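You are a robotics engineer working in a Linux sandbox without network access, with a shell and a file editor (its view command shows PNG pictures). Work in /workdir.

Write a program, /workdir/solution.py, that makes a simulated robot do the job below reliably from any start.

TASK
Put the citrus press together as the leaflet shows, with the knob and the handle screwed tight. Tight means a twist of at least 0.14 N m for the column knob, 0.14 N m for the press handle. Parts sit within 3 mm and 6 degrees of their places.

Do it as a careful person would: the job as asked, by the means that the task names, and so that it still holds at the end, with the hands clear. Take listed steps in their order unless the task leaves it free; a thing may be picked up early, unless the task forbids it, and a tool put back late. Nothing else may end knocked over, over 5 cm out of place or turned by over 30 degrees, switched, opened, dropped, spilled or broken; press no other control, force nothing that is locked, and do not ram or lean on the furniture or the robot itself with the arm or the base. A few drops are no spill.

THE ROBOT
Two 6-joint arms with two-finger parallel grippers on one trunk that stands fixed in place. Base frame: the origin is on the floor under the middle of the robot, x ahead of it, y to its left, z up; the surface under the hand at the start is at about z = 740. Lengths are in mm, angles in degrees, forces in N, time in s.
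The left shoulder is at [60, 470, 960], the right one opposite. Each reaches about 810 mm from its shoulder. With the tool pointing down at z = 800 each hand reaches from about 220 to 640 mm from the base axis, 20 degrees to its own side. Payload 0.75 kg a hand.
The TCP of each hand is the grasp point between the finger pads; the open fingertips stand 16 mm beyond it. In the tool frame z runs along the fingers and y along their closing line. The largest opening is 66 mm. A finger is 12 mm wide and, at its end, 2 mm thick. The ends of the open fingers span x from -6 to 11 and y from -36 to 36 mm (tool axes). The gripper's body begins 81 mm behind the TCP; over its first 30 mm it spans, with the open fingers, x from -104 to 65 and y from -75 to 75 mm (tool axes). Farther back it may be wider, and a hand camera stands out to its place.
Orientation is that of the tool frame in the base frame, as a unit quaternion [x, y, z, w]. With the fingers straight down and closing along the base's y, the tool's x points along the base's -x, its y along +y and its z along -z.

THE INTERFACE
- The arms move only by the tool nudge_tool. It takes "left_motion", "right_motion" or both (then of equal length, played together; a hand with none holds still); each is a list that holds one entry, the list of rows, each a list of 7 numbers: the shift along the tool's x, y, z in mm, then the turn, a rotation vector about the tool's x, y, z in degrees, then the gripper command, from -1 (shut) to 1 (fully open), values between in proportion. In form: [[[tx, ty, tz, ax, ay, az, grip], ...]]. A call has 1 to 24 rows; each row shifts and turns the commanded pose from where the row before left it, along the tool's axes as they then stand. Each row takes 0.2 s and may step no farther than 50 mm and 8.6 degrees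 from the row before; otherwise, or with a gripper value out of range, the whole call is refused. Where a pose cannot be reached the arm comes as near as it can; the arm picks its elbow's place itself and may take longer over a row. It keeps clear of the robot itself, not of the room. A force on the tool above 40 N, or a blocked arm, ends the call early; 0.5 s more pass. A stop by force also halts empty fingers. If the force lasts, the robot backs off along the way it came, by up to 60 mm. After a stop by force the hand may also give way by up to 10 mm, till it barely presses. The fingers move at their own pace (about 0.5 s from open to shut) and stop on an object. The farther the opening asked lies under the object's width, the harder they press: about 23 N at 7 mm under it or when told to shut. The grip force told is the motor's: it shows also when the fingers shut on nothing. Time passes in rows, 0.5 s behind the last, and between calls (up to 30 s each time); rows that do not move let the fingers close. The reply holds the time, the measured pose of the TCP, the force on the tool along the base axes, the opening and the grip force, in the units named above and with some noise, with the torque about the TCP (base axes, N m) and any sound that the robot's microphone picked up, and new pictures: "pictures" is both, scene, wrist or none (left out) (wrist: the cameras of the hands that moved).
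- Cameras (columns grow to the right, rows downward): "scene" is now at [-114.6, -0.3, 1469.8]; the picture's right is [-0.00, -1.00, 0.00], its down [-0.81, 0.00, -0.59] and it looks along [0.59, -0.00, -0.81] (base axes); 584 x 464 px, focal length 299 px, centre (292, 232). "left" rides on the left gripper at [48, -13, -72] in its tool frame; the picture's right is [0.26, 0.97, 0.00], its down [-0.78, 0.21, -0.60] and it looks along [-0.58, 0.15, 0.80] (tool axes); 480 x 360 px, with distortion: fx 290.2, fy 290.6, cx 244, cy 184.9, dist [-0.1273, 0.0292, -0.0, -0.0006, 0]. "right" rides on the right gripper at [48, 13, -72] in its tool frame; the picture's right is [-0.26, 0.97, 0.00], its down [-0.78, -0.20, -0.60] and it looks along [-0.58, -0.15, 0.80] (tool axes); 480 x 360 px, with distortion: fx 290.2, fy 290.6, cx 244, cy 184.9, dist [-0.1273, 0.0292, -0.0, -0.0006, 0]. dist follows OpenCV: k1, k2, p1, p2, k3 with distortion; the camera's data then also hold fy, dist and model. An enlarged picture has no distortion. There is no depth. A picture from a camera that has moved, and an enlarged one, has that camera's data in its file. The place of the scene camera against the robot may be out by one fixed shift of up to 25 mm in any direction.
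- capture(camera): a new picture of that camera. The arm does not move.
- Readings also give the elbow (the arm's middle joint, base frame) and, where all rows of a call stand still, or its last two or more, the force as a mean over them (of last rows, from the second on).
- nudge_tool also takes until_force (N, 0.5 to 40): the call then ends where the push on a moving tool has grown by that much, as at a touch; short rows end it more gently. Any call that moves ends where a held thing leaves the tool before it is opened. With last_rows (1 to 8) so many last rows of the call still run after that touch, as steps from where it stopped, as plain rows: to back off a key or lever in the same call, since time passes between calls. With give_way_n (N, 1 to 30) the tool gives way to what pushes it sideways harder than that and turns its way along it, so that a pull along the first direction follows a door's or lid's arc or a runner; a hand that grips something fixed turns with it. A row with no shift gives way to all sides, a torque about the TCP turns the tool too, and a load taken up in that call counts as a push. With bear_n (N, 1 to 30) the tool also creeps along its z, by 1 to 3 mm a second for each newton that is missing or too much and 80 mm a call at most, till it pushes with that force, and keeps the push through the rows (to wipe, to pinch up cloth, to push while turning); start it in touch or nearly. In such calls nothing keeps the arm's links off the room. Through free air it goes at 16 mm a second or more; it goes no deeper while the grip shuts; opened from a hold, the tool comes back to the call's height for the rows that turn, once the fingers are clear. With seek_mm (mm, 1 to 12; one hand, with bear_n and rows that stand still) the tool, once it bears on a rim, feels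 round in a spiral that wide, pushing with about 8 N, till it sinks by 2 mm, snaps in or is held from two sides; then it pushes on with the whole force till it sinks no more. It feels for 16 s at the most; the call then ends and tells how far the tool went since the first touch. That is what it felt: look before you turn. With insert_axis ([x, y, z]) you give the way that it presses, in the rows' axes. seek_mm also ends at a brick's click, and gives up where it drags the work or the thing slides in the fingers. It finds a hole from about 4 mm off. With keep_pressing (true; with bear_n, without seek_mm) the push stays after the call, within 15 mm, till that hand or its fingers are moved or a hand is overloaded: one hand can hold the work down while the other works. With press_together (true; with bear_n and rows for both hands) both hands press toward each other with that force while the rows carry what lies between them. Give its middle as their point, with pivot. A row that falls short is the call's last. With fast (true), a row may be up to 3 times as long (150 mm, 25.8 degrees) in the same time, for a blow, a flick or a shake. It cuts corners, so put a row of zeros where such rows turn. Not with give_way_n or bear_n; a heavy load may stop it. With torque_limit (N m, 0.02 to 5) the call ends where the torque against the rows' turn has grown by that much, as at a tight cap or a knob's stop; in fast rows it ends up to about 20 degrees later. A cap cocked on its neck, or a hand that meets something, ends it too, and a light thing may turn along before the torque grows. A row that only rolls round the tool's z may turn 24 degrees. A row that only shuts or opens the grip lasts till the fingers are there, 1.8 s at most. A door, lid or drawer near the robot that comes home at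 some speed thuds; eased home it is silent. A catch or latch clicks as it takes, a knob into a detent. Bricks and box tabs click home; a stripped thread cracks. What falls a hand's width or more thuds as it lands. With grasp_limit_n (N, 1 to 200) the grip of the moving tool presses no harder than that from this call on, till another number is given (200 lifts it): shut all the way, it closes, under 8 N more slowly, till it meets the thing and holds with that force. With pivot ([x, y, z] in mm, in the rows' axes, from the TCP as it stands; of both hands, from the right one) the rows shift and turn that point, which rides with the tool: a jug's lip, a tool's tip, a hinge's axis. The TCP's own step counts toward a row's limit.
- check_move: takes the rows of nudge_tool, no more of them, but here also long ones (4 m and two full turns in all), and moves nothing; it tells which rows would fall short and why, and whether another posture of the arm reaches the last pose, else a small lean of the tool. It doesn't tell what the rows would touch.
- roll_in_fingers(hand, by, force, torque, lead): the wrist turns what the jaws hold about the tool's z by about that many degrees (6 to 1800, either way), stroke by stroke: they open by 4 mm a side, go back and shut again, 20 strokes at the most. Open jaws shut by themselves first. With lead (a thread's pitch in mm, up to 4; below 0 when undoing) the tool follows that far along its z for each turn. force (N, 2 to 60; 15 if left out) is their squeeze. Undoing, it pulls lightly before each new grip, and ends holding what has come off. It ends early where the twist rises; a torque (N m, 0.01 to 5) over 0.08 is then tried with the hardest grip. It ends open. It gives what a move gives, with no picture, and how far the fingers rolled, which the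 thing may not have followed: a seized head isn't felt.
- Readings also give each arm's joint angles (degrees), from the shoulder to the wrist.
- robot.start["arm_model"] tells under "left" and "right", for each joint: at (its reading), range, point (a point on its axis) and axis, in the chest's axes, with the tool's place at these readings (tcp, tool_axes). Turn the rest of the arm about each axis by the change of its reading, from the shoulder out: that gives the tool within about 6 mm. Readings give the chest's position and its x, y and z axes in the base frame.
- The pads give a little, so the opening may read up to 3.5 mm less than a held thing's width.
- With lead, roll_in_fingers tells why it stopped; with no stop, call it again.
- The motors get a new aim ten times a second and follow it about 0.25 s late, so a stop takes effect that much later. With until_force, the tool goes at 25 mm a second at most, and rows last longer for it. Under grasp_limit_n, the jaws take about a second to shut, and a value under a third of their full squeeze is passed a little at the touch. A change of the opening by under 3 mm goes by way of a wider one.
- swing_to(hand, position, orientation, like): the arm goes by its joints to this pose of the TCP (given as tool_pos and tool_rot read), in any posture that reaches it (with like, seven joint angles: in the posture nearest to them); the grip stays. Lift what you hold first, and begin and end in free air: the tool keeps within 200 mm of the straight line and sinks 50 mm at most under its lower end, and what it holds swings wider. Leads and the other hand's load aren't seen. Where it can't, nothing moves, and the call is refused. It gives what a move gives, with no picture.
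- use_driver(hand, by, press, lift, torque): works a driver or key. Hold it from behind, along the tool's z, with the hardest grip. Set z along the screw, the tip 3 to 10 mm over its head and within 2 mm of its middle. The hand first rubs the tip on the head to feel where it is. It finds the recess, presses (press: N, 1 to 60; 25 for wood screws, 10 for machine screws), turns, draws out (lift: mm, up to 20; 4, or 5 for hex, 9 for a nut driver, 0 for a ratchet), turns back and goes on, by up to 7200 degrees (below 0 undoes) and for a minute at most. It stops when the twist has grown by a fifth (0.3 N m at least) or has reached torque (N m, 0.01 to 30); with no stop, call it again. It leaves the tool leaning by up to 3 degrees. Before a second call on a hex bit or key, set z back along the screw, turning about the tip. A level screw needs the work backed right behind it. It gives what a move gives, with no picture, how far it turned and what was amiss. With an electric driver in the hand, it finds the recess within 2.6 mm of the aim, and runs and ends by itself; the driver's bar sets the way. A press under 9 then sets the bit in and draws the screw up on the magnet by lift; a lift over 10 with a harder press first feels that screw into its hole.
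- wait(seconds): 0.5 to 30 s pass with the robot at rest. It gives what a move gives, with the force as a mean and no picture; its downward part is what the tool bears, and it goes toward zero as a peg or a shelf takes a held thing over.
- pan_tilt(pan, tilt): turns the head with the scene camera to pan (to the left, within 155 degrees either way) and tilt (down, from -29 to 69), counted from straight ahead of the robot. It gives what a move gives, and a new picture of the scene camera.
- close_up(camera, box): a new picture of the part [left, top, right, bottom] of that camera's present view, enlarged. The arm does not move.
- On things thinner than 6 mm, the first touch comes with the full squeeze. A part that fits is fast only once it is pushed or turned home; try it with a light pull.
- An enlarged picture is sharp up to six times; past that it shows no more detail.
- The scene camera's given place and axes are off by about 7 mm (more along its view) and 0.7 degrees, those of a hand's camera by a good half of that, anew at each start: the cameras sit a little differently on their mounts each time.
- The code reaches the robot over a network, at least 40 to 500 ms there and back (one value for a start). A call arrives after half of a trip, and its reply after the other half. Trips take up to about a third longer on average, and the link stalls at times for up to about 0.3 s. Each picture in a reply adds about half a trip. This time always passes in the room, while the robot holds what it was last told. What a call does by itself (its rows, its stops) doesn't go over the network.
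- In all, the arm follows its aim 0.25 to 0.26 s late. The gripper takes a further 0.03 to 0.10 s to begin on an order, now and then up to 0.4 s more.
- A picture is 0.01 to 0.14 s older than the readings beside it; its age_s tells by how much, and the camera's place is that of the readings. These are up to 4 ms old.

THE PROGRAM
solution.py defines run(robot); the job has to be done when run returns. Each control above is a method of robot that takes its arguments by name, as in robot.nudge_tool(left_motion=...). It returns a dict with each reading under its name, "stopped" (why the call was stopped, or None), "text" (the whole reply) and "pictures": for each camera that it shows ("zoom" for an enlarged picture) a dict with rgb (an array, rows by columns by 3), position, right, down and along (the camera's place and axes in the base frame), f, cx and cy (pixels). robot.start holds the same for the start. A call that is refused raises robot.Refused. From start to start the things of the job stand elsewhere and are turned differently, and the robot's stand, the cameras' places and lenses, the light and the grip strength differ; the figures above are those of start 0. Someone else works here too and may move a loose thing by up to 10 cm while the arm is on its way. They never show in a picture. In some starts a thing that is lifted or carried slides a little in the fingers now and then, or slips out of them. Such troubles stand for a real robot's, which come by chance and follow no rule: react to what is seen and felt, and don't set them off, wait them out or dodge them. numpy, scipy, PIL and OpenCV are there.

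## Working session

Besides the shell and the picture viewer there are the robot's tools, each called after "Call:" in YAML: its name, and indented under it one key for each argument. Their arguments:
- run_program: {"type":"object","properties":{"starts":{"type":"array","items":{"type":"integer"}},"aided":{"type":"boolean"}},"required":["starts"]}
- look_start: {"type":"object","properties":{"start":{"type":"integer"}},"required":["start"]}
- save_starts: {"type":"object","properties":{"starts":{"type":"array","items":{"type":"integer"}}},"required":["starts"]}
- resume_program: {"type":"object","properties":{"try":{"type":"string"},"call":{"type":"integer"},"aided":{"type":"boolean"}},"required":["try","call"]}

Start 0 reads:
t: 0.0
left_tool_pos: [260.7, 126.6, 1090.3]
left_tool_rot: [0.001, 1.0, 0.004, -0.003]
left_wrist_force: [0.3, 0.1, -0.1]
left_ft_torque: [-0.01, 0.0, -0.01]
left_finger_gap: 66.1
left_finger_force: 0.1
left_joint angles: [59.7, 8.5, 0.0, 73.4, 0.1, 98.8, 59.5]
left_elbow: [111.4, 379.9, 1250.7]
right_tool_pos: [315.9, -160.4, 1097.7]
right_tool_rot: [0.0, 1.0, -0.004, -0.003]
right_wrist_force: [0.8, -0.5, 0.7]
right_ft_torque: [0.0, -0.04, -0.01]
right_finger_gap: 65.9
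right_finger_force: 0.1
right_joint angles: [50.5, 9.6, 0.0, 70.6, 0.0, 100.6, 50.4]
right_elbow: [125.9, -385.9, 1246.6]
chest position: [0.2, -0.1, 960.0]
chest axes: [[1.0, 0.0, 0.0], [0.0, 1.0, 0.0], [0.0, 0.0, 1.0]]
head pan, tilt: [-0.2, 54.1]
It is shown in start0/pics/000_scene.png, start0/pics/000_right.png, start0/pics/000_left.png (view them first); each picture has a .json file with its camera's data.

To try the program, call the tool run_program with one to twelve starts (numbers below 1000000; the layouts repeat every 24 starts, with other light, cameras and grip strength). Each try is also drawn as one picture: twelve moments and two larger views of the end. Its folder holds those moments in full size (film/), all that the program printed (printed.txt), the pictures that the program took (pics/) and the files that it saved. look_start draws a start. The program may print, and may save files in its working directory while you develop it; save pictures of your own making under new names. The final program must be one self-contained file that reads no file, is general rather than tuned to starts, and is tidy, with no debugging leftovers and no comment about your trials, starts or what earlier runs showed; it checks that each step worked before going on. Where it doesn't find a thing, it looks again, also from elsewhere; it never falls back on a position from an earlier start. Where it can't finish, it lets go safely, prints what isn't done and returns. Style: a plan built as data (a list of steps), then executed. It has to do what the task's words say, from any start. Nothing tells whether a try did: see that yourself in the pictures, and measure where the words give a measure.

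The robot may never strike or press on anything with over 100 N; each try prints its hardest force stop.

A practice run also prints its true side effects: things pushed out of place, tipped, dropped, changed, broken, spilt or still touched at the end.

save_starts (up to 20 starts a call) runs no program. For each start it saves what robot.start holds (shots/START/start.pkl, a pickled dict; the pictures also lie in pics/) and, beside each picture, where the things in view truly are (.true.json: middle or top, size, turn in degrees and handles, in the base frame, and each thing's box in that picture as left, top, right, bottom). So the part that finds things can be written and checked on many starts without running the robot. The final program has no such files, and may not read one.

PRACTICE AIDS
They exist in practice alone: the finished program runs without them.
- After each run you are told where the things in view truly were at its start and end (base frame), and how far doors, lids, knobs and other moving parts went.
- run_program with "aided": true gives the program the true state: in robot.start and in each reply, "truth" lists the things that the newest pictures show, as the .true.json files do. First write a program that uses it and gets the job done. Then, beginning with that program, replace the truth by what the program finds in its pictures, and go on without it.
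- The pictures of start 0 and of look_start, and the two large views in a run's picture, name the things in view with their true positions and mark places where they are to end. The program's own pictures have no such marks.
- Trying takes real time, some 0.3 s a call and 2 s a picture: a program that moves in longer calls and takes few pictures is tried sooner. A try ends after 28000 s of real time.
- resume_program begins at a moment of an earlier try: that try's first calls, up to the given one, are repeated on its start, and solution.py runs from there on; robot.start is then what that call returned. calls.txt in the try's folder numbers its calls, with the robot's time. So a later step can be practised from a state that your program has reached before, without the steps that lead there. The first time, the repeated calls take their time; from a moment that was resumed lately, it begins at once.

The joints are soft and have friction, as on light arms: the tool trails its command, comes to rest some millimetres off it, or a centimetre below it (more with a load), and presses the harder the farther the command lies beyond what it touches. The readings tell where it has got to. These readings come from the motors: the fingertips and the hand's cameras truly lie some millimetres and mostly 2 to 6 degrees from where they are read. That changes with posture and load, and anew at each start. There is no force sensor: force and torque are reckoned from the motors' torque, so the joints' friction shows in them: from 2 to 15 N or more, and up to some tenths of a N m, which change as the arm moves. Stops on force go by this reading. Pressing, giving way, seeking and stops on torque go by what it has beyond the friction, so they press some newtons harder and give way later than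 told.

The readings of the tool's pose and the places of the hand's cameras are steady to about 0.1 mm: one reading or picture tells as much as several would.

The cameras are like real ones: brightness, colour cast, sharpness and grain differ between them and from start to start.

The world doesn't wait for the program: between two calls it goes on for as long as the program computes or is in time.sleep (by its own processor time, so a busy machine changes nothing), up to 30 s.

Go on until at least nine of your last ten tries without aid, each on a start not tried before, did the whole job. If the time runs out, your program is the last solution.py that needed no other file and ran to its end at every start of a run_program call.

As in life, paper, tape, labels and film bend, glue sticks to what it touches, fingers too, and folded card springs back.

```bash
cd /workdir; ls -laR . | head -50; cat start0/pics/*.json; nproc; free -g
```

```text
.:
total 16
drwxr-xr-x  4 agent agent 4096 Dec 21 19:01 .
drwxr-xr-x 22 root  root  4096 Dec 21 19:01 ..
drwxr-xr-x  2 agent agent 4096 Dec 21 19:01 pics
drwxr-xr-x  3 agent agent 4096 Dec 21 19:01 start0

./pics:
total 8
drwxr-xr-x 2 agent agent 4096 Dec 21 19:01 .
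drwxr-xr-x 4 agent agent 4096 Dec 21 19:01 ..

./start0:
total 12
drwxr-xr-x 3 agent agent 4096 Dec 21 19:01 .
drwxr-xr-x 4 agent agent 4096 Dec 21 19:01 ..
drwxr-xr-x 2 agent agent 4096 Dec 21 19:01 pics

./start0/pics:
total 808
drwxr-xr-x 2 agent agent   4096 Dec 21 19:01 .
drwxr-xr-x 3 agent agent   4096 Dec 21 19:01 ..
-rw-r--r-- 1 agent agent    272 Jan  1  1970 000_left.json
-rw-r--r-- 1 agent agent 219231 Jan  1  1970 000_left.png
-rw-r--r-- 1 agent agent    276 Jan  1  1970 000_right.json
-rw-r--r-- 1 agent agent 247731 Jan  1  1970 000_right.png
-rw-r--r-- 1 agent agent    194 Jan  1  1970 000_scene.json
-rw-r--r-- 1 agent agent 334434 Jan  1  1970 000_scene.png
{"position": [213.4, 113.4, 1162.5], "right": [-0.2546, 0.967, 0.0112], "down": [0.7799, 0.1985, 0.5935], "along": [0.5717, 0.1599, -0.8048], "f": 290.2, "cx": 244.0, "cy": 184.9, "fy": 290.6, "dist": [-0.1273, 0.0292, -0.0, -0.0006, 0], "model": "radial", "age_s": 0.031}{"position": [267.5, -146.6, 1170.4], "right": [0.2551, 0.9669, -0.0103], "down": [0.7797, -0.1994, 0.5935], "along": [0.5718, -0.1594, -0.8048], "f": 290.2, "cx": 244.0, "cy": 184.9, "fy": 290.6, "dist": [-0.1273, 0.0292, -0.0, -0.0006, 0], "model": "radial", "age_s": 0.024}{"position": [-114.6, -0.3, 1469.8], "right": [-0.0036, -1.0, 0.0], "down": [-0.8104, 0.0029, -0.5859], "along": [0.5859, -0.0021, -0.8104], "f": 299.4, "cx": 292.0, "cy": 232.0, "age_s": 0.037}2
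               total        used        free      shared  buff/cache   available
Mem:               3           0           3           0           0           3
Swap:              0           0           0
```

View /workdir/start0/pics/000_scene.png

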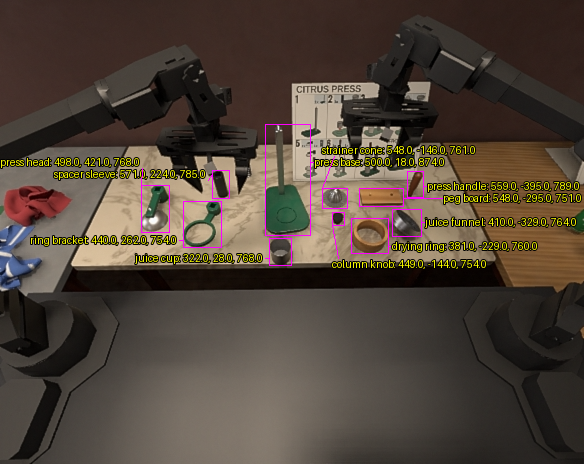

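View /workdir/start0/pics/000_right.png

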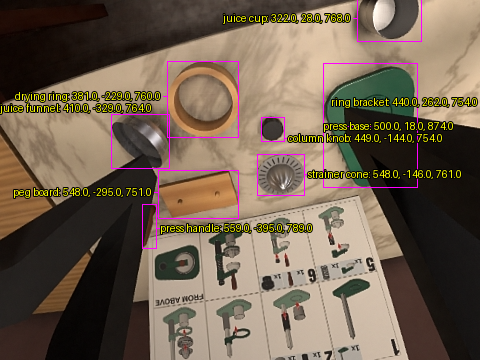

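View /workdir/start0/pics/000_left.png

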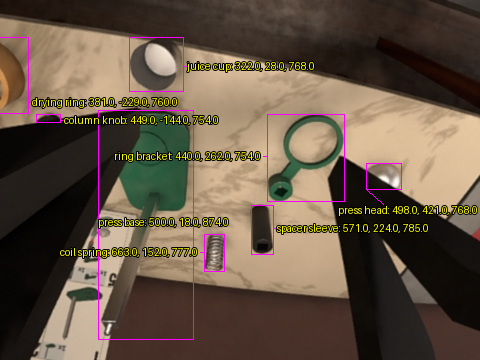

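Call:
save_starts:
  starts: [0,1,2,3,4,5,6,7,8,9,10,11]

```text
shots/0: start.pkl, pics/000_scene.true.json, pics/000_right.true.json, pics/000_left.true.json
shots/1: start.pkl, pics/000_scene.true.json, pics/000_right.true.json, pics/000_left.true.json
shots/2: start.pkl, pics/000_scene.true.json, pics/000_right.true.json, pics/000_left.true.json
shots/3: start.pkl, pics/000_scene.true.json, pics/000_right.true.json, pics/000_left.true.json
shots/4: start.pkl, pics/000_scene.true.json, pics/000_right.true.json, pics/000_left.true.json
shots/5: start.pkl, pics/000_scene.true.json, pics/000_right.true.json, pics/000_left.true.json
shots/6: start.pkl, pics/000_scene.true.json, pics/000_right.true.json, pics/000_left.true.json
shots/7: start.pkl, pics/000_scene.true.json, pics/000_right.true.json, pics/000_left.true.json
shots/8: start.pkl, pics/000_scene.true.json, pics/000_right.true.json, pics/000_left.true.json
shots/9: start.pkl, pics/000_scene.true.json, pics/000_right.true.json, pics/000_left.true.json
shots/10: start.pkl, pics/000_scene.true.json, pics/000_right.true.json, pics/000_left.true.json
shots/11: start.pkl, pics/000_scene.true.json, pics/000_right.true.json, pics/000_left.true.json
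```

```bash
cd /workdir; python3 -c "
import sys; print(sys.version)
import numpy, scipy, cv2, PIL; print(numpy.__version__, scipy.__version__, cv2.__version__, PIL.__version__)"; pip list 2>/dev/null; which gcc g++ cc
```

```text
3.13.15 (main, Aug  5 2026, 12:25:43) [GCC 15.3.0]
2.3.5 1.16.1 4.12.0 12.3.0which: no gcc in (/usr/local/sbin:/usr/local/bin:/usr/sbin:/usr/bin:/sbin:/bin)
which: no g++ in (/usr/local/sbin:/usr/local/bin:/usr/sbin:/usr/bin:/sbin:/bin)
which: no cc in (/usr/local/sbin:/usr/local/bin:/usr/sbin:/usr/bin:/sbin:/bin)
```

```bash
cd /workdir; cat shots/0/pics/000_scene.true.json; echo; cat shots/0/pics/000_left.true.json; echo; python3 -c "
import pickle, numpy as np
s=pickle.load(open('shots/0/start.pkl','rb'))
def show(k,v,ind=0):
    if isinstance(v,dict):
        print(' '*ind+str(k))
        for a,b in v.items(): show(a,b,ind+2)
    elif isinstance(v,np.ndarray) and v.size>20: print(' '*ind,k,v.shape)
    else: print(' '*ind,k,repr(v))
show('start',s)
"; ls shots/0/pics; python3 -c "
import pkgutil; print(sorted(m.name for m in pkgutil.iter_modules() if 'site-packages' in str(m.module_finder)))"
```

```text
{"time_s": 0.0, "things": [{"name": "press base", "centre": [500.0, 18.0, 874.0], "size": [138.0, 195.0, 268.0], "yaw": -81.0, "tilt": 0, "foot_top_z": [740.0, 1008.0], "box": [265, 124, 310, 235]}, {"name": "juice cup", "centre": [322.0, 28.0, 768.0], "size": [58.0, 58.0, 56.0], "yaw": 64.0, "tilt": 0, "foot_top_z": [740.0, 796.0], "box": [269, 238, 291, 265]}, {"name": "spacer sleeve", "centre": [571.0, 224.0, 785.0], "size": [36.0, 36.0, 90.0], "yaw": -171.0, "tilt": 0, "foot_top_z": [740.0, 830.0], "box": [212, 170, 229, 198]}, {"name": "ring bracket", "centre": [440.0, 262.0, 754.0], "size": [96.0, 164.0, 28.0], "yaw": -110.0, "tilt":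 0, "foot_top_z": [740.0, 768.0], "box": [183, 201, 221, 247]}, {"name": "juice funnel", "centre": [410.0, -329.0, 764.0], "size": [93.0, 93.0, 52.0], "yaw": -159.0, "tilt": 37, "foot_top_z": [715.0, 812.0], "box": [392, 209, 421, 236]}, {"name": "strainer cone", "centre": [548.0, -146.0, 761.0], "size": [83.0, 83.0, 43.0], "yaw": 117.0, "tilt": 0, "foot_top_z": [740.0, 783.0], "box": [322, 188, 347, 208]}, {"name": "coil spring", "centre": [663.0, 152.0, 777.0], "size": [36.0, 36.0, 75.0], "yaw": -63.0, "tilt": 0, "foot_top_z": [740.0, 815.0]}, {"name": "press head", "centre": [498.0, 421.0, 768.0], "size": [80.0, 156.0, 56.0], "yaw": -90.0, "tilt": 0, "foot_top_z": [740.0, 796.0], "box": [141, 185, 169, 232]}, {"name": "column knob", "centre": [449.0, -144.0, 754.0], "size": [34.0, 34.0, 29.0], "yaw": -97.0, "tilt": 0, "foot_top_z": [740.0, 769.0], "box": [332, 212, 344, 225]}, {"name": "press handle", "centre": [559.0, -395.0, 789.0], "size": [27.0, 27.0, 98.0], "yaw": -16.0, "tilt": 0, "foot_top_z": [740.0, 838.0], "box": [407, 171, 423, 197]}, {"name": "drying ring", "centre": [381.0, -229.0, 760.0], "size": [98.0, 98.0, 40.0], "yaw": 90.0, "tilt": 0, "foot_top_z": [740.0, 780.0], "box": [351, 218, 388, 253]}, {"name": "peg board", "centre": [548.0, -295.0, 751.0], "size": [130.0, 70.0, 22.0], "yaw": -90.0, "tilt": 0, "foot_top_z": [740.0, 762.0], "box": [359, 188, 403, 206]}]}
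{"time_s": 0.0, "things": [{"name": "press base", "centre": [500.0, 18.0, 874.0], "size": [138.0, 195.0, 268.0], "yaw": -81.0, "tilt": 0, "foot_top_z": [740.0, 1008.0], "box": [98, 110, 193, 339]}, {"name": "juice cup", "centre": [322.0, 28.0, 768.0], "size": [58.0, 58.0, 56.0], "yaw": 64.0, "tilt": 0, "foot_top_z": [740.0, 796.0], "box": [129, 37, 183, 91]}, {"name": "spacer sleeve", "centre": [571.0, 224.0, 785.0], "size": [36.0, 36.0, 90.0], "yaw": -171.0, "tilt": 0, "foot_top_z": [740.0, 830.0], "box": [251, 205, 273, 254]}, {"name": "ring bracket", "centre": [440.0, 262.0, 754.0], "size": [96.0, 164.0, 28.0], "yaw": -110.0, "tilt": 0, "foot_top_z": [740.0, 768.0], "box": [267, 114, 344, 201]}, {"name": "juice funnel", "centre": [410.0, -329.0, 764.0], "size": [93.0, 93.0, 52.0], "yaw": -159.0, "tilt": 37, "foot_top_z": [715.0, 812.0]}, {"name": "strainer cone", "centre": [548.0, -146.0, 761.0], "size": [83.0, 83.0, 43.0], "yaw": 117.0, "tilt": 0, "foot_top_z": [740.0, 783.0]}, {"name": "coil spring", "centre": [663.0, 152.0, 777.0], "size": [36.0, 36.0, 75.0], "yaw": -63.0, "tilt": 0, "foot_top_z": [740.0, 815.0], "box": [204, 234, 224, 271]}, {"name": "press head", "centre": [498.0, 421.0, 768.0], "size": [80.0, 156.0, 56.0], "yaw": -90.0, "tilt": 0, "foot_top_z": [740.0, 796.0], "box": [366, 163, 401, 189]}, {"name": "column knob", "centre": [449.0, -144.0, 754.0], "size": [34.0, 34.0, 29.0], "yaw": -97.0, "tilt": 0, "foot_top_z": [740.0, 769.0], "box": [36, 114, 60, 122]}, {"name": "press handle", "centre": [559.0, -395.0, 789.0], "size": [27.0, 27.0, 98.0], "yaw": -16.0, "tilt": 0, "foot_top_z": [740.0, 838.0]}, {"name": "drying ring", "centre": [381.0, -229.0, 760.0], "size": [98.0, 98.0, 40.0], "yaw": 90.0, "tilt": 0, "foot_top_z": [740.0, 780.0], "box": [-10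, 37, 28, 113]}, {"name": "peg board", "centre": [548.0, -295.0, 751.0], "size": [130.0, 70.0, 22.0], "yaw": -90.0, "tilt": 0, "foot_top_z": [740.0, 762.0]}]}
start
   stopped None
   text 't: 0.0\nleft_tool_pos: [260.7, 126.6, 1090.3]\nleft_tool_rot: [0.001, 1.0, 0.004, -0.003]\nleft_wrist_force: [0.3, 0.1, -0.1]\nleft_ft_torque: [-0.01, 0.0, -0.01]\nleft_finger_gap: 66.1\nleft_finger_force: 0.1\nleft_joint angles: [59.7, 8.5, 0.0, 73.4, 0.1, 98.8, 59.5]\nleft_elbow: [111.4, 379.9, 1250.7]\nright_tool_pos: [315.9, -160.4, 1097.7]\nright_tool_rot: [0.0, 1.0, -0.004, -0.003]\nright_wrist_force: [0.8, -0.5, 0.7]\nright_ft_torque: [0.0, -0.04, -0.01]\nright_finger_gap: 65.9\nright_finger_force: 0.1\nright_joint angles: [50.5, 9.6, 0.0, 70.6, 0.0, 100.6, 50.4]\nright_elbow: [125.9, -385.9, 1246.6]\nchest position: [0.2, -0.1, 960.0]\nchest axes: [[1.0, 0.0, 0.0], [0.0, 1.0, 0.0], [0.0, 0.0, 1.0]]\nhead pan, tilt: [-0.2, 54.1]'
   t 0.0
   left_tool_pos [260.7, 126.6, 1090.3]
   left_tool_rot [0.001, 1.0, 0.004, -0.003]
   left_wrist_force [0.3, 0.1, -0.1]
   left_ft_torque [-0.01, 0.0, -0.01]
   left_finger_gap 66.1
   left_finger_force 0.1
   left_joint angles [59.7, 8.5, 0.0, 73.4, 0.1, 98.8, 59.5]
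   left_elbow [111.4, 379.9, 1250.7]
   right_tool_pos [315.9, -160.4, 1097.7]
   right_tool_rot [0.0, 1.0, -0.004, -0.003]
   right_wrist_force [0.8, -0.5, 0.7]
   right_ft_torque [0.0, -0.04, -0.01]
   right_finger_gap 65.9
   right_finger_force 0.1
   right_joint angles [50.5, 9.6, 0.0, 70.6, 0.0, 100.6, 50.4]
   right_elbow [125.9, -385.9, 1246.6]
   chest position [0.2, -0.1, 960.0]
   chest axes [[1.0, 0.0, 0.0], [0.0, 1.0, 0.0], [0.0, 0.0, 1.0]]
   head pan, tilt [-0.2, 54.1]
  pictures
    scene
       position array([-1.1460e+02, -3.0000e-01,  1.4698e+03])
       right array([-0.0036, -1.    ,  0.    ])
       down array([-0.8104,  0.0029, -0.5859])
       along array([ 0.5859, -0.0021, -0.8104])
       f 299.4
       cx 292.0
       cy 232.0
       age_s 0.037
       rgb (464, 584, 3)
    right
       position array([ 267.5, -146.6, 1170.4])
       right array([ 0.2551,  0.9669, -0.0103])
       down array([ 0.7797, -0.1994,  0.5935])
       along array([ 0.5718, -0.1594, -0.8048])
       f 290.2
       cx 244.0
       cy 184.9
       fy 290.6
       dist array([-0.1273,  0.0292, -0.    , -0.0006,  0.    ])
       model 'radial'
       age_s 0.024
       rgb (360, 480, 3)
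    left
       position array([ 213.4,  113.4, 1162.5])
       right array([-0.2546,  0.967 ,  0.0112])
       down array([0.7799, 0.1985, 0.5935])
       along array([ 0.5717,  0.1599, -0.8048])
       f 290.2
       cx 244.0
       cy 184.9
       fy 290.6
       dist array([-0.1273,  0.0292, -0.    , -0.0006,  0.    ])
       model 'radial'
       age_s 0.031
       rgb (360, 480, 3)
  arm_model
    left
       at [59.65, 8.46, 0.0, 73.44, 0.1, 98.76, 59.52]
       range [[-175.0, 175.0], [-104.0, 70.0], [0.0, 0.0], [2.0, 178.0], [-175.0, 175.0], [-105.0, 126.0], [-175.0, 175.0]]
       point [[60.0, 470.0, -48.0], [60.0, 470.0, 0.0], [60.0, 470.0, 0.0], [112.1, 381.1, 288.0], [212.1, 210.2, 316.2], [262.1, 124.8, 330.2], [261.4, 125.7, 225.5]]
       axis [[0.0, 0.0, -1.0], [0.863, 0.5053, 0.0], [0.0, 0.0, 0.0], [0.863, 0.5053, 0.0], [-0.5002, 0.8544, -0.1409], [0.8631, 0.505, -0.0017], [0.0073, -0.0091, 0.9999]]
       slides [False, False, False, False, False, False, False]
       tcp [260.7, 126.6, 130.5]
       tool_axes [[-1.0, 0.0017, 0.0065], [0.0017, 1.0, 0.0091], [-0.0065, 0.0091, -0.9999]]
    right
       at [50.47, 9.56, 0.0, 70.57, -0.04, 100.56, 50.39]
       range [[-175.0, 175.0], [-104.0, 70.0], [0.0, 0.0], [2.0, 178.0], [-175.0, 175.0], [-105.0, 126.0], [-175.0, 175.0]]
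       point [[60.0, -470.0, -48.1], [60.0, -470.0, 0.0], [60.0, -470.0, 0.0], [129.1, -386.3, 285.9], [254.5, -234.3, 320.2], [317.2, -158.3, 337.4], [316.5, -159.3, 232.7]]
       axis [[0.0, 0.0, 1.0], [-0.7713, 0.6365, 0.0], [0.0, 0.0, 0.0], [-0.7713, 0.6365, 0.0], [0.6271, 0.7598, 0.1715], [-0.7712, 0.6366, -0.0006], [-0.0071, -0.0096, -0.9999]]
       slides [False, False, False, False, False, False, False]
       tcp [315.9, -160.2, 137.7]
       tool_axes [[-1.0, -0.0005, 0.0063], [-0.0005, 1.0, -0.0096], [-0.0063, -0.0096, -0.9999]]
000_left.json
000_left.png
000_left.true.json
000_right.json
000_right.png
000_right.true.json
000_scene.json
000_scene.png
000_scene.true.json
['OpenGL', 'PIL', 'absl', 'etils', 'fsspec', 'glfw', 'importlib_resources', 'mujoco', 'numpy', 'scipy', 'typing_extensions', 'zipp']
```

Call:
save_starts:
  starts: [12,13,14,15,16,17,18,19,20,21,22,23]

```text
shots/12: start.pkl, pics/000_scene.true.json, pics/000_right.true.json, pics/000_left.true.json
shots/13: start.pkl, pics/000_scene.true.json, pics/000_right.true.json, pics/000_left.true.json
shots/14: start.pkl, pics/000_scene.true.json, pics/000_right.true.json, pics/000_left.true.json
shots/15: start.pkl, pics/000_scene.true.json, pics/000_right.true.json, pics/000_left.true.json
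shots/16: start.pkl, pics/000_scene.true.json, pics/000_right.true.json, pics/000_left.true.json
shots/17: start.pkl, pics/000_scene.true.json, pics/000_right.true.json, pics/000_left.true.json
shots/18: start.pkl, pics/000_scene.true.json, pics/000_right.true.json, pics/000_left.true.json
shots/19: start.pkl, pics/000_scene.true.json, pics/000_right.true.json, pics/000_left.true.json
shots/20: start.pkl, pics/000_scene.true.json, pics/000_right.true.json, pics/000_left.true.json
shots/21: start.pkl, pics/000_scene.true.json, pics/000_right.true.json, pics/000_left.true.json
shots/22: start.pkl, pics/000_scene.true.json, pics/000_right.true.json, pics/000_left.true.json
shots/23: start.pkl, pics/000_scene.true.json, pics/000_right.true.json, pics/000_left.true.json
```

```bash
cd /workdir; mkdir -p tmp; cat > tools_mont.py <<'E'
import cv2, numpy as np
def montage(ims, cols, out, labels=None):
    h=max(i.shape[0] for i in ims); w=max(i.shape[1] for i in ims)
    rows=(len(ims)+cols-1)//cols
    M=np.zeros((rows*h,cols*w,3),np.uint8)
    for k,i in enumerate(ims):
        i=i.copy()
        if labels: cv2.putText(i,str(labels[k]),(4,18),0,0.6,(0,255,255),2)
        M[k//cols*h:k//cols*h+i.shape[0],k%cols*w:k%cols*w+i.shape[1]]=i
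    cv2.imwrite(out,M)
E
python3 -c "
from tools_mont import *
for j in range(2):
    ims=[cv2.resize(cv2.imread(f'shots/{s}/pics/000_scene.png')[60:300,40:544],None,fx=1.3,fy=1.3,interpolation=cv2.INTER_CUBIC) for s in range(12*j,12*j+12)]
    montage(ims,3,f'tmp/m{j}.png',list(range(12*j,12*j+12)))
"
python3 -c "
import json
for s in range(24):
    T={}
    for c in ('scene','left','right'):
        for t in json.load(open(f'shots/{s}/pics/000_{c}.true.json'))['things']: T[t['name']]=t
    print(s)
    for n in sorted(T):
        t=T[n]; print('   ',n,t['centre'],t['size'],t['yaw'],t['tilt'],t['foot_top_z'], {k:v for k,v in t.items() if k not in ('name','centre','size','yaw','tilt','foot_top_z','box')} or '')
" > tmp/truth.txt; head -70 tmp/truth.txt
```

```text
0
    coil spring [663.0, 152.0, 777.0] [36.0, 36.0, 75.0] -63.0 0 [740.0, 815.0] 
    column knob [449.0, -144.0, 754.0] [34.0, 34.0, 29.0] -97.0 0 [740.0, 769.0] 
    drying ring [381.0, -229.0, 760.0] [98.0, 98.0, 40.0] 90.0 0 [740.0, 780.0] 
    juice cup [322.0, 28.0, 768.0] [58.0, 58.0, 56.0] 64.0 0 [740.0, 796.0] 
    juice funnel [410.0, -329.0, 764.0] [93.0, 93.0, 52.0] -159.0 37 [715.0, 812.0] 
    peg board [548.0, -295.0, 751.0] [130.0, 70.0, 22.0] -90.0 0 [740.0, 762.0] 
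    press base [500.0, 18.0, 874.0] [138.0, 195.0, 268.0] -81.0 0 [740.0, 1008.0] 
    press handle [559.0, -395.0, 789.0] [27.0, 27.0, 98.0] -16.0 0 [740.0, 838.0] 
    press head [498.0, 421.0, 768.0] [80.0, 156.0, 56.0] -90.0 0 [740.0, 796.0] 
    ring bracket [440.0, 262.0, 754.0] [96.0, 164.0, 28.0] -110.0 0 [740.0, 768.0] 
    spacer sleeve [571.0, 224.0, 785.0] [36.0, 36.0, 90.0] -171.0 0 [740.0, 830.0] 
    strainer cone [548.0, -146.0, 761.0] [83.0, 83.0, 43.0] 117.0 0 [740.0, 783.0] 
1
    coil spring [292.0, 67.0, 777.0] [36.0, 36.0, 75.0] 111.0 0 [740.0, 815.0] 
    column knob [435.0, -388.0, 754.0] [34.0, 34.0, 29.0] 109.0 0 [740.0, 769.0] 
    drying ring [339.0, -311.0, 760.0] [98.0, 98.0, 40.0] 85.0 0 [740.0, 780.0] 
    juice cup [317.0, -167.0, 768.0] [58.0, 58.0, 56.0] -87.0 0 [740.0, 796.0] 
    juice funnel [339.0, -311.0, 770.0] [93.0, 93.0, 52.0] 85.0 0 [744.0, 796.0] 
    leaflet [676.0, -323.0, 873.0] [420.0, 193.0, 265.0] -89.0 0 [740.0, 1005.0] 
    peg board [498.0, -345.0, 751.0] [130.0, 70.0, 22.0] -90.0 0 [740.0, 762.0] 
    press base [451.0, -30.0, 874.0] [138.0, 195.0, 268.0] -90.0 0 [740.0, 1008.0] 
    press handle [543.0, -462.0, 789.0] [27.0, 27.0, 98.0] 97.0 0 [740.0, 838.0] 
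    press head [381.0, 329.0, 768.0] [80.0, 156.0, 56.0] 4.0 0 [740.0, 796.0] 
    ring bracket [567.0, 252.0, 754.0] [96.0, 164.0, 28.0] 85.0 0 [740.0, 768.0] 
    spacer sleeve [599.0, 35.0, 785.0] [36.0, 36.0, 90.0] 58.0 0 [740.0, 830.0] 
    strainer cone [479.0, -186.0, 761.0] [83.0, 83.0, 43.0] 152.0 0 [740.0, 783.0] 
2
    coil spring [571.0, 238.0, 777.0] [36.0, 36.0, 75.0] -70.0 0 [740.0, 815.0] 
    column knob [486.0, -286.0, 766.0] [34.0, 34.0, 29.0] -160.0 0 [752.0, 781.0] 
    drying ring [353.0, -280.0, 760.0] [98.0, 98.0, 40.0] 90.0 0 [740.0, 780.0] 
    juice cup [294.0, -82.0, 768.0] [58.0, 58.0, 56.0] -175.0 0 [740.0, 796.0] 
    juice funnel [341.0, -409.0, 766.0] [93.0, 93.0, 52.0] -150.0 0 [740.0, 792.0] 
    leaflet [674.0, -312.0, 873.0] [420.0, 193.0, 265.0] -91.0 0 [740.0, 1005.0] 
    peg board [482.0, -348.0, 751.0] [130.0, 70.0, 22.0] -92.0 0 [740.0, 762.0] 
    press base [454.0, -52.0, 874.0] [138.0, 195.0, 268.0] -90.0 0 [740.0, 1008.0] 
    press handle [491.0, -448.0, 789.0] [27.0, 27.0, 98.0] -82.0 0 [740.0, 838.0] 
    press head [502.0, 416.0, 768.0] [80.0, 156.0, 56.0] -93.0 0 [740.0, 796.0] 
    ring bracket [428.0, 127.0, 754.0] [96.0, 164.0, 28.0] -103.0 0 [740.0, 768.0] 
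    spacer sleeve [295.0, 13.0, 785.0] [36.0, 36.0, 90.0] -152.0 0 [740.0, 830.0] 
    strainer cone [517.0, -189.0, 761.0] [83.0, 83.0, 43.0] 90.0 0 [740.0, 783.0] 
3
    coil spring [593.0, 213.0, 777.0] [36.0, 36.0, 75.0] 42.0 0 [740.0, 815.0] 
    column knob [455.0, -369.0, 754.0] [34.0, 34.0, 29.0] -147.0 0 [740.0, 769.0] 
    drying ring [353.0, -180.0, 760.0] [98.0, 98.0, 40.0] 90.0 0 [740.0, 780.0] 
    juice cup [330.0, -58.0, 768.0] [58.0, 58.0, 56.0] -108.0 0 [740.0, 796.0] 
    juice funnel [332.0, -280.0, 764.0] [93.0, 93.0, 52.0] -172.0 37 [715.0, 812.0] 
    leaflet [671.0, -223.0, 873.0] [420.0, 193.0, 265.0] -87.0 0 [740.0, 1005.0] 
    peg board [498.0, -245.0, 751.0] [130.0, 70.0, 22.0] -90.0 0 [740.0, 762.0] 
    press base [451.0, 70.0, 874.0] [138.0, 195.0, 268.0] -90.0 0 [740.0, 1008.0] 
    press handle [532.0, -344.0, 789.0] [27.0, 27.0, 98.0] 85.0 0 [740.0, 838.0] 
    press head [446.0, 427.0, 768.0] [80.0, 156.0, 56.0] -92.0 0 [740.0, 796.0] 
    ring bracket [428.0, 267.0, 754.0] [96.0, 164.0, 28.0] 47.0 0 [740.0, 768.0] 
    spacer sleeve [316.0, 116.0, 785.0] [36.0, 36.0, 90.0] -78.0 0 [740.0, 830.0] 
    strainer cone [478.0, -100.0, 761.0] [83.0, 83.0, 43.0] 152.0 0 [740.0, 783.0] 
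4Traceback (most recent call last):
  File "<string>", line 9, in <module>
    t=T[n]; print('   ',n,t['centre'],t['size'],t['yaw'],t['tilt'],t['foot_top_z'], {k:v for k,v in t.items() if k not in ('name','centre','size','yaw','tilt','foot_top_z','box')} or '')
                                      ~^^^^^^^^
KeyError: 'size'
```

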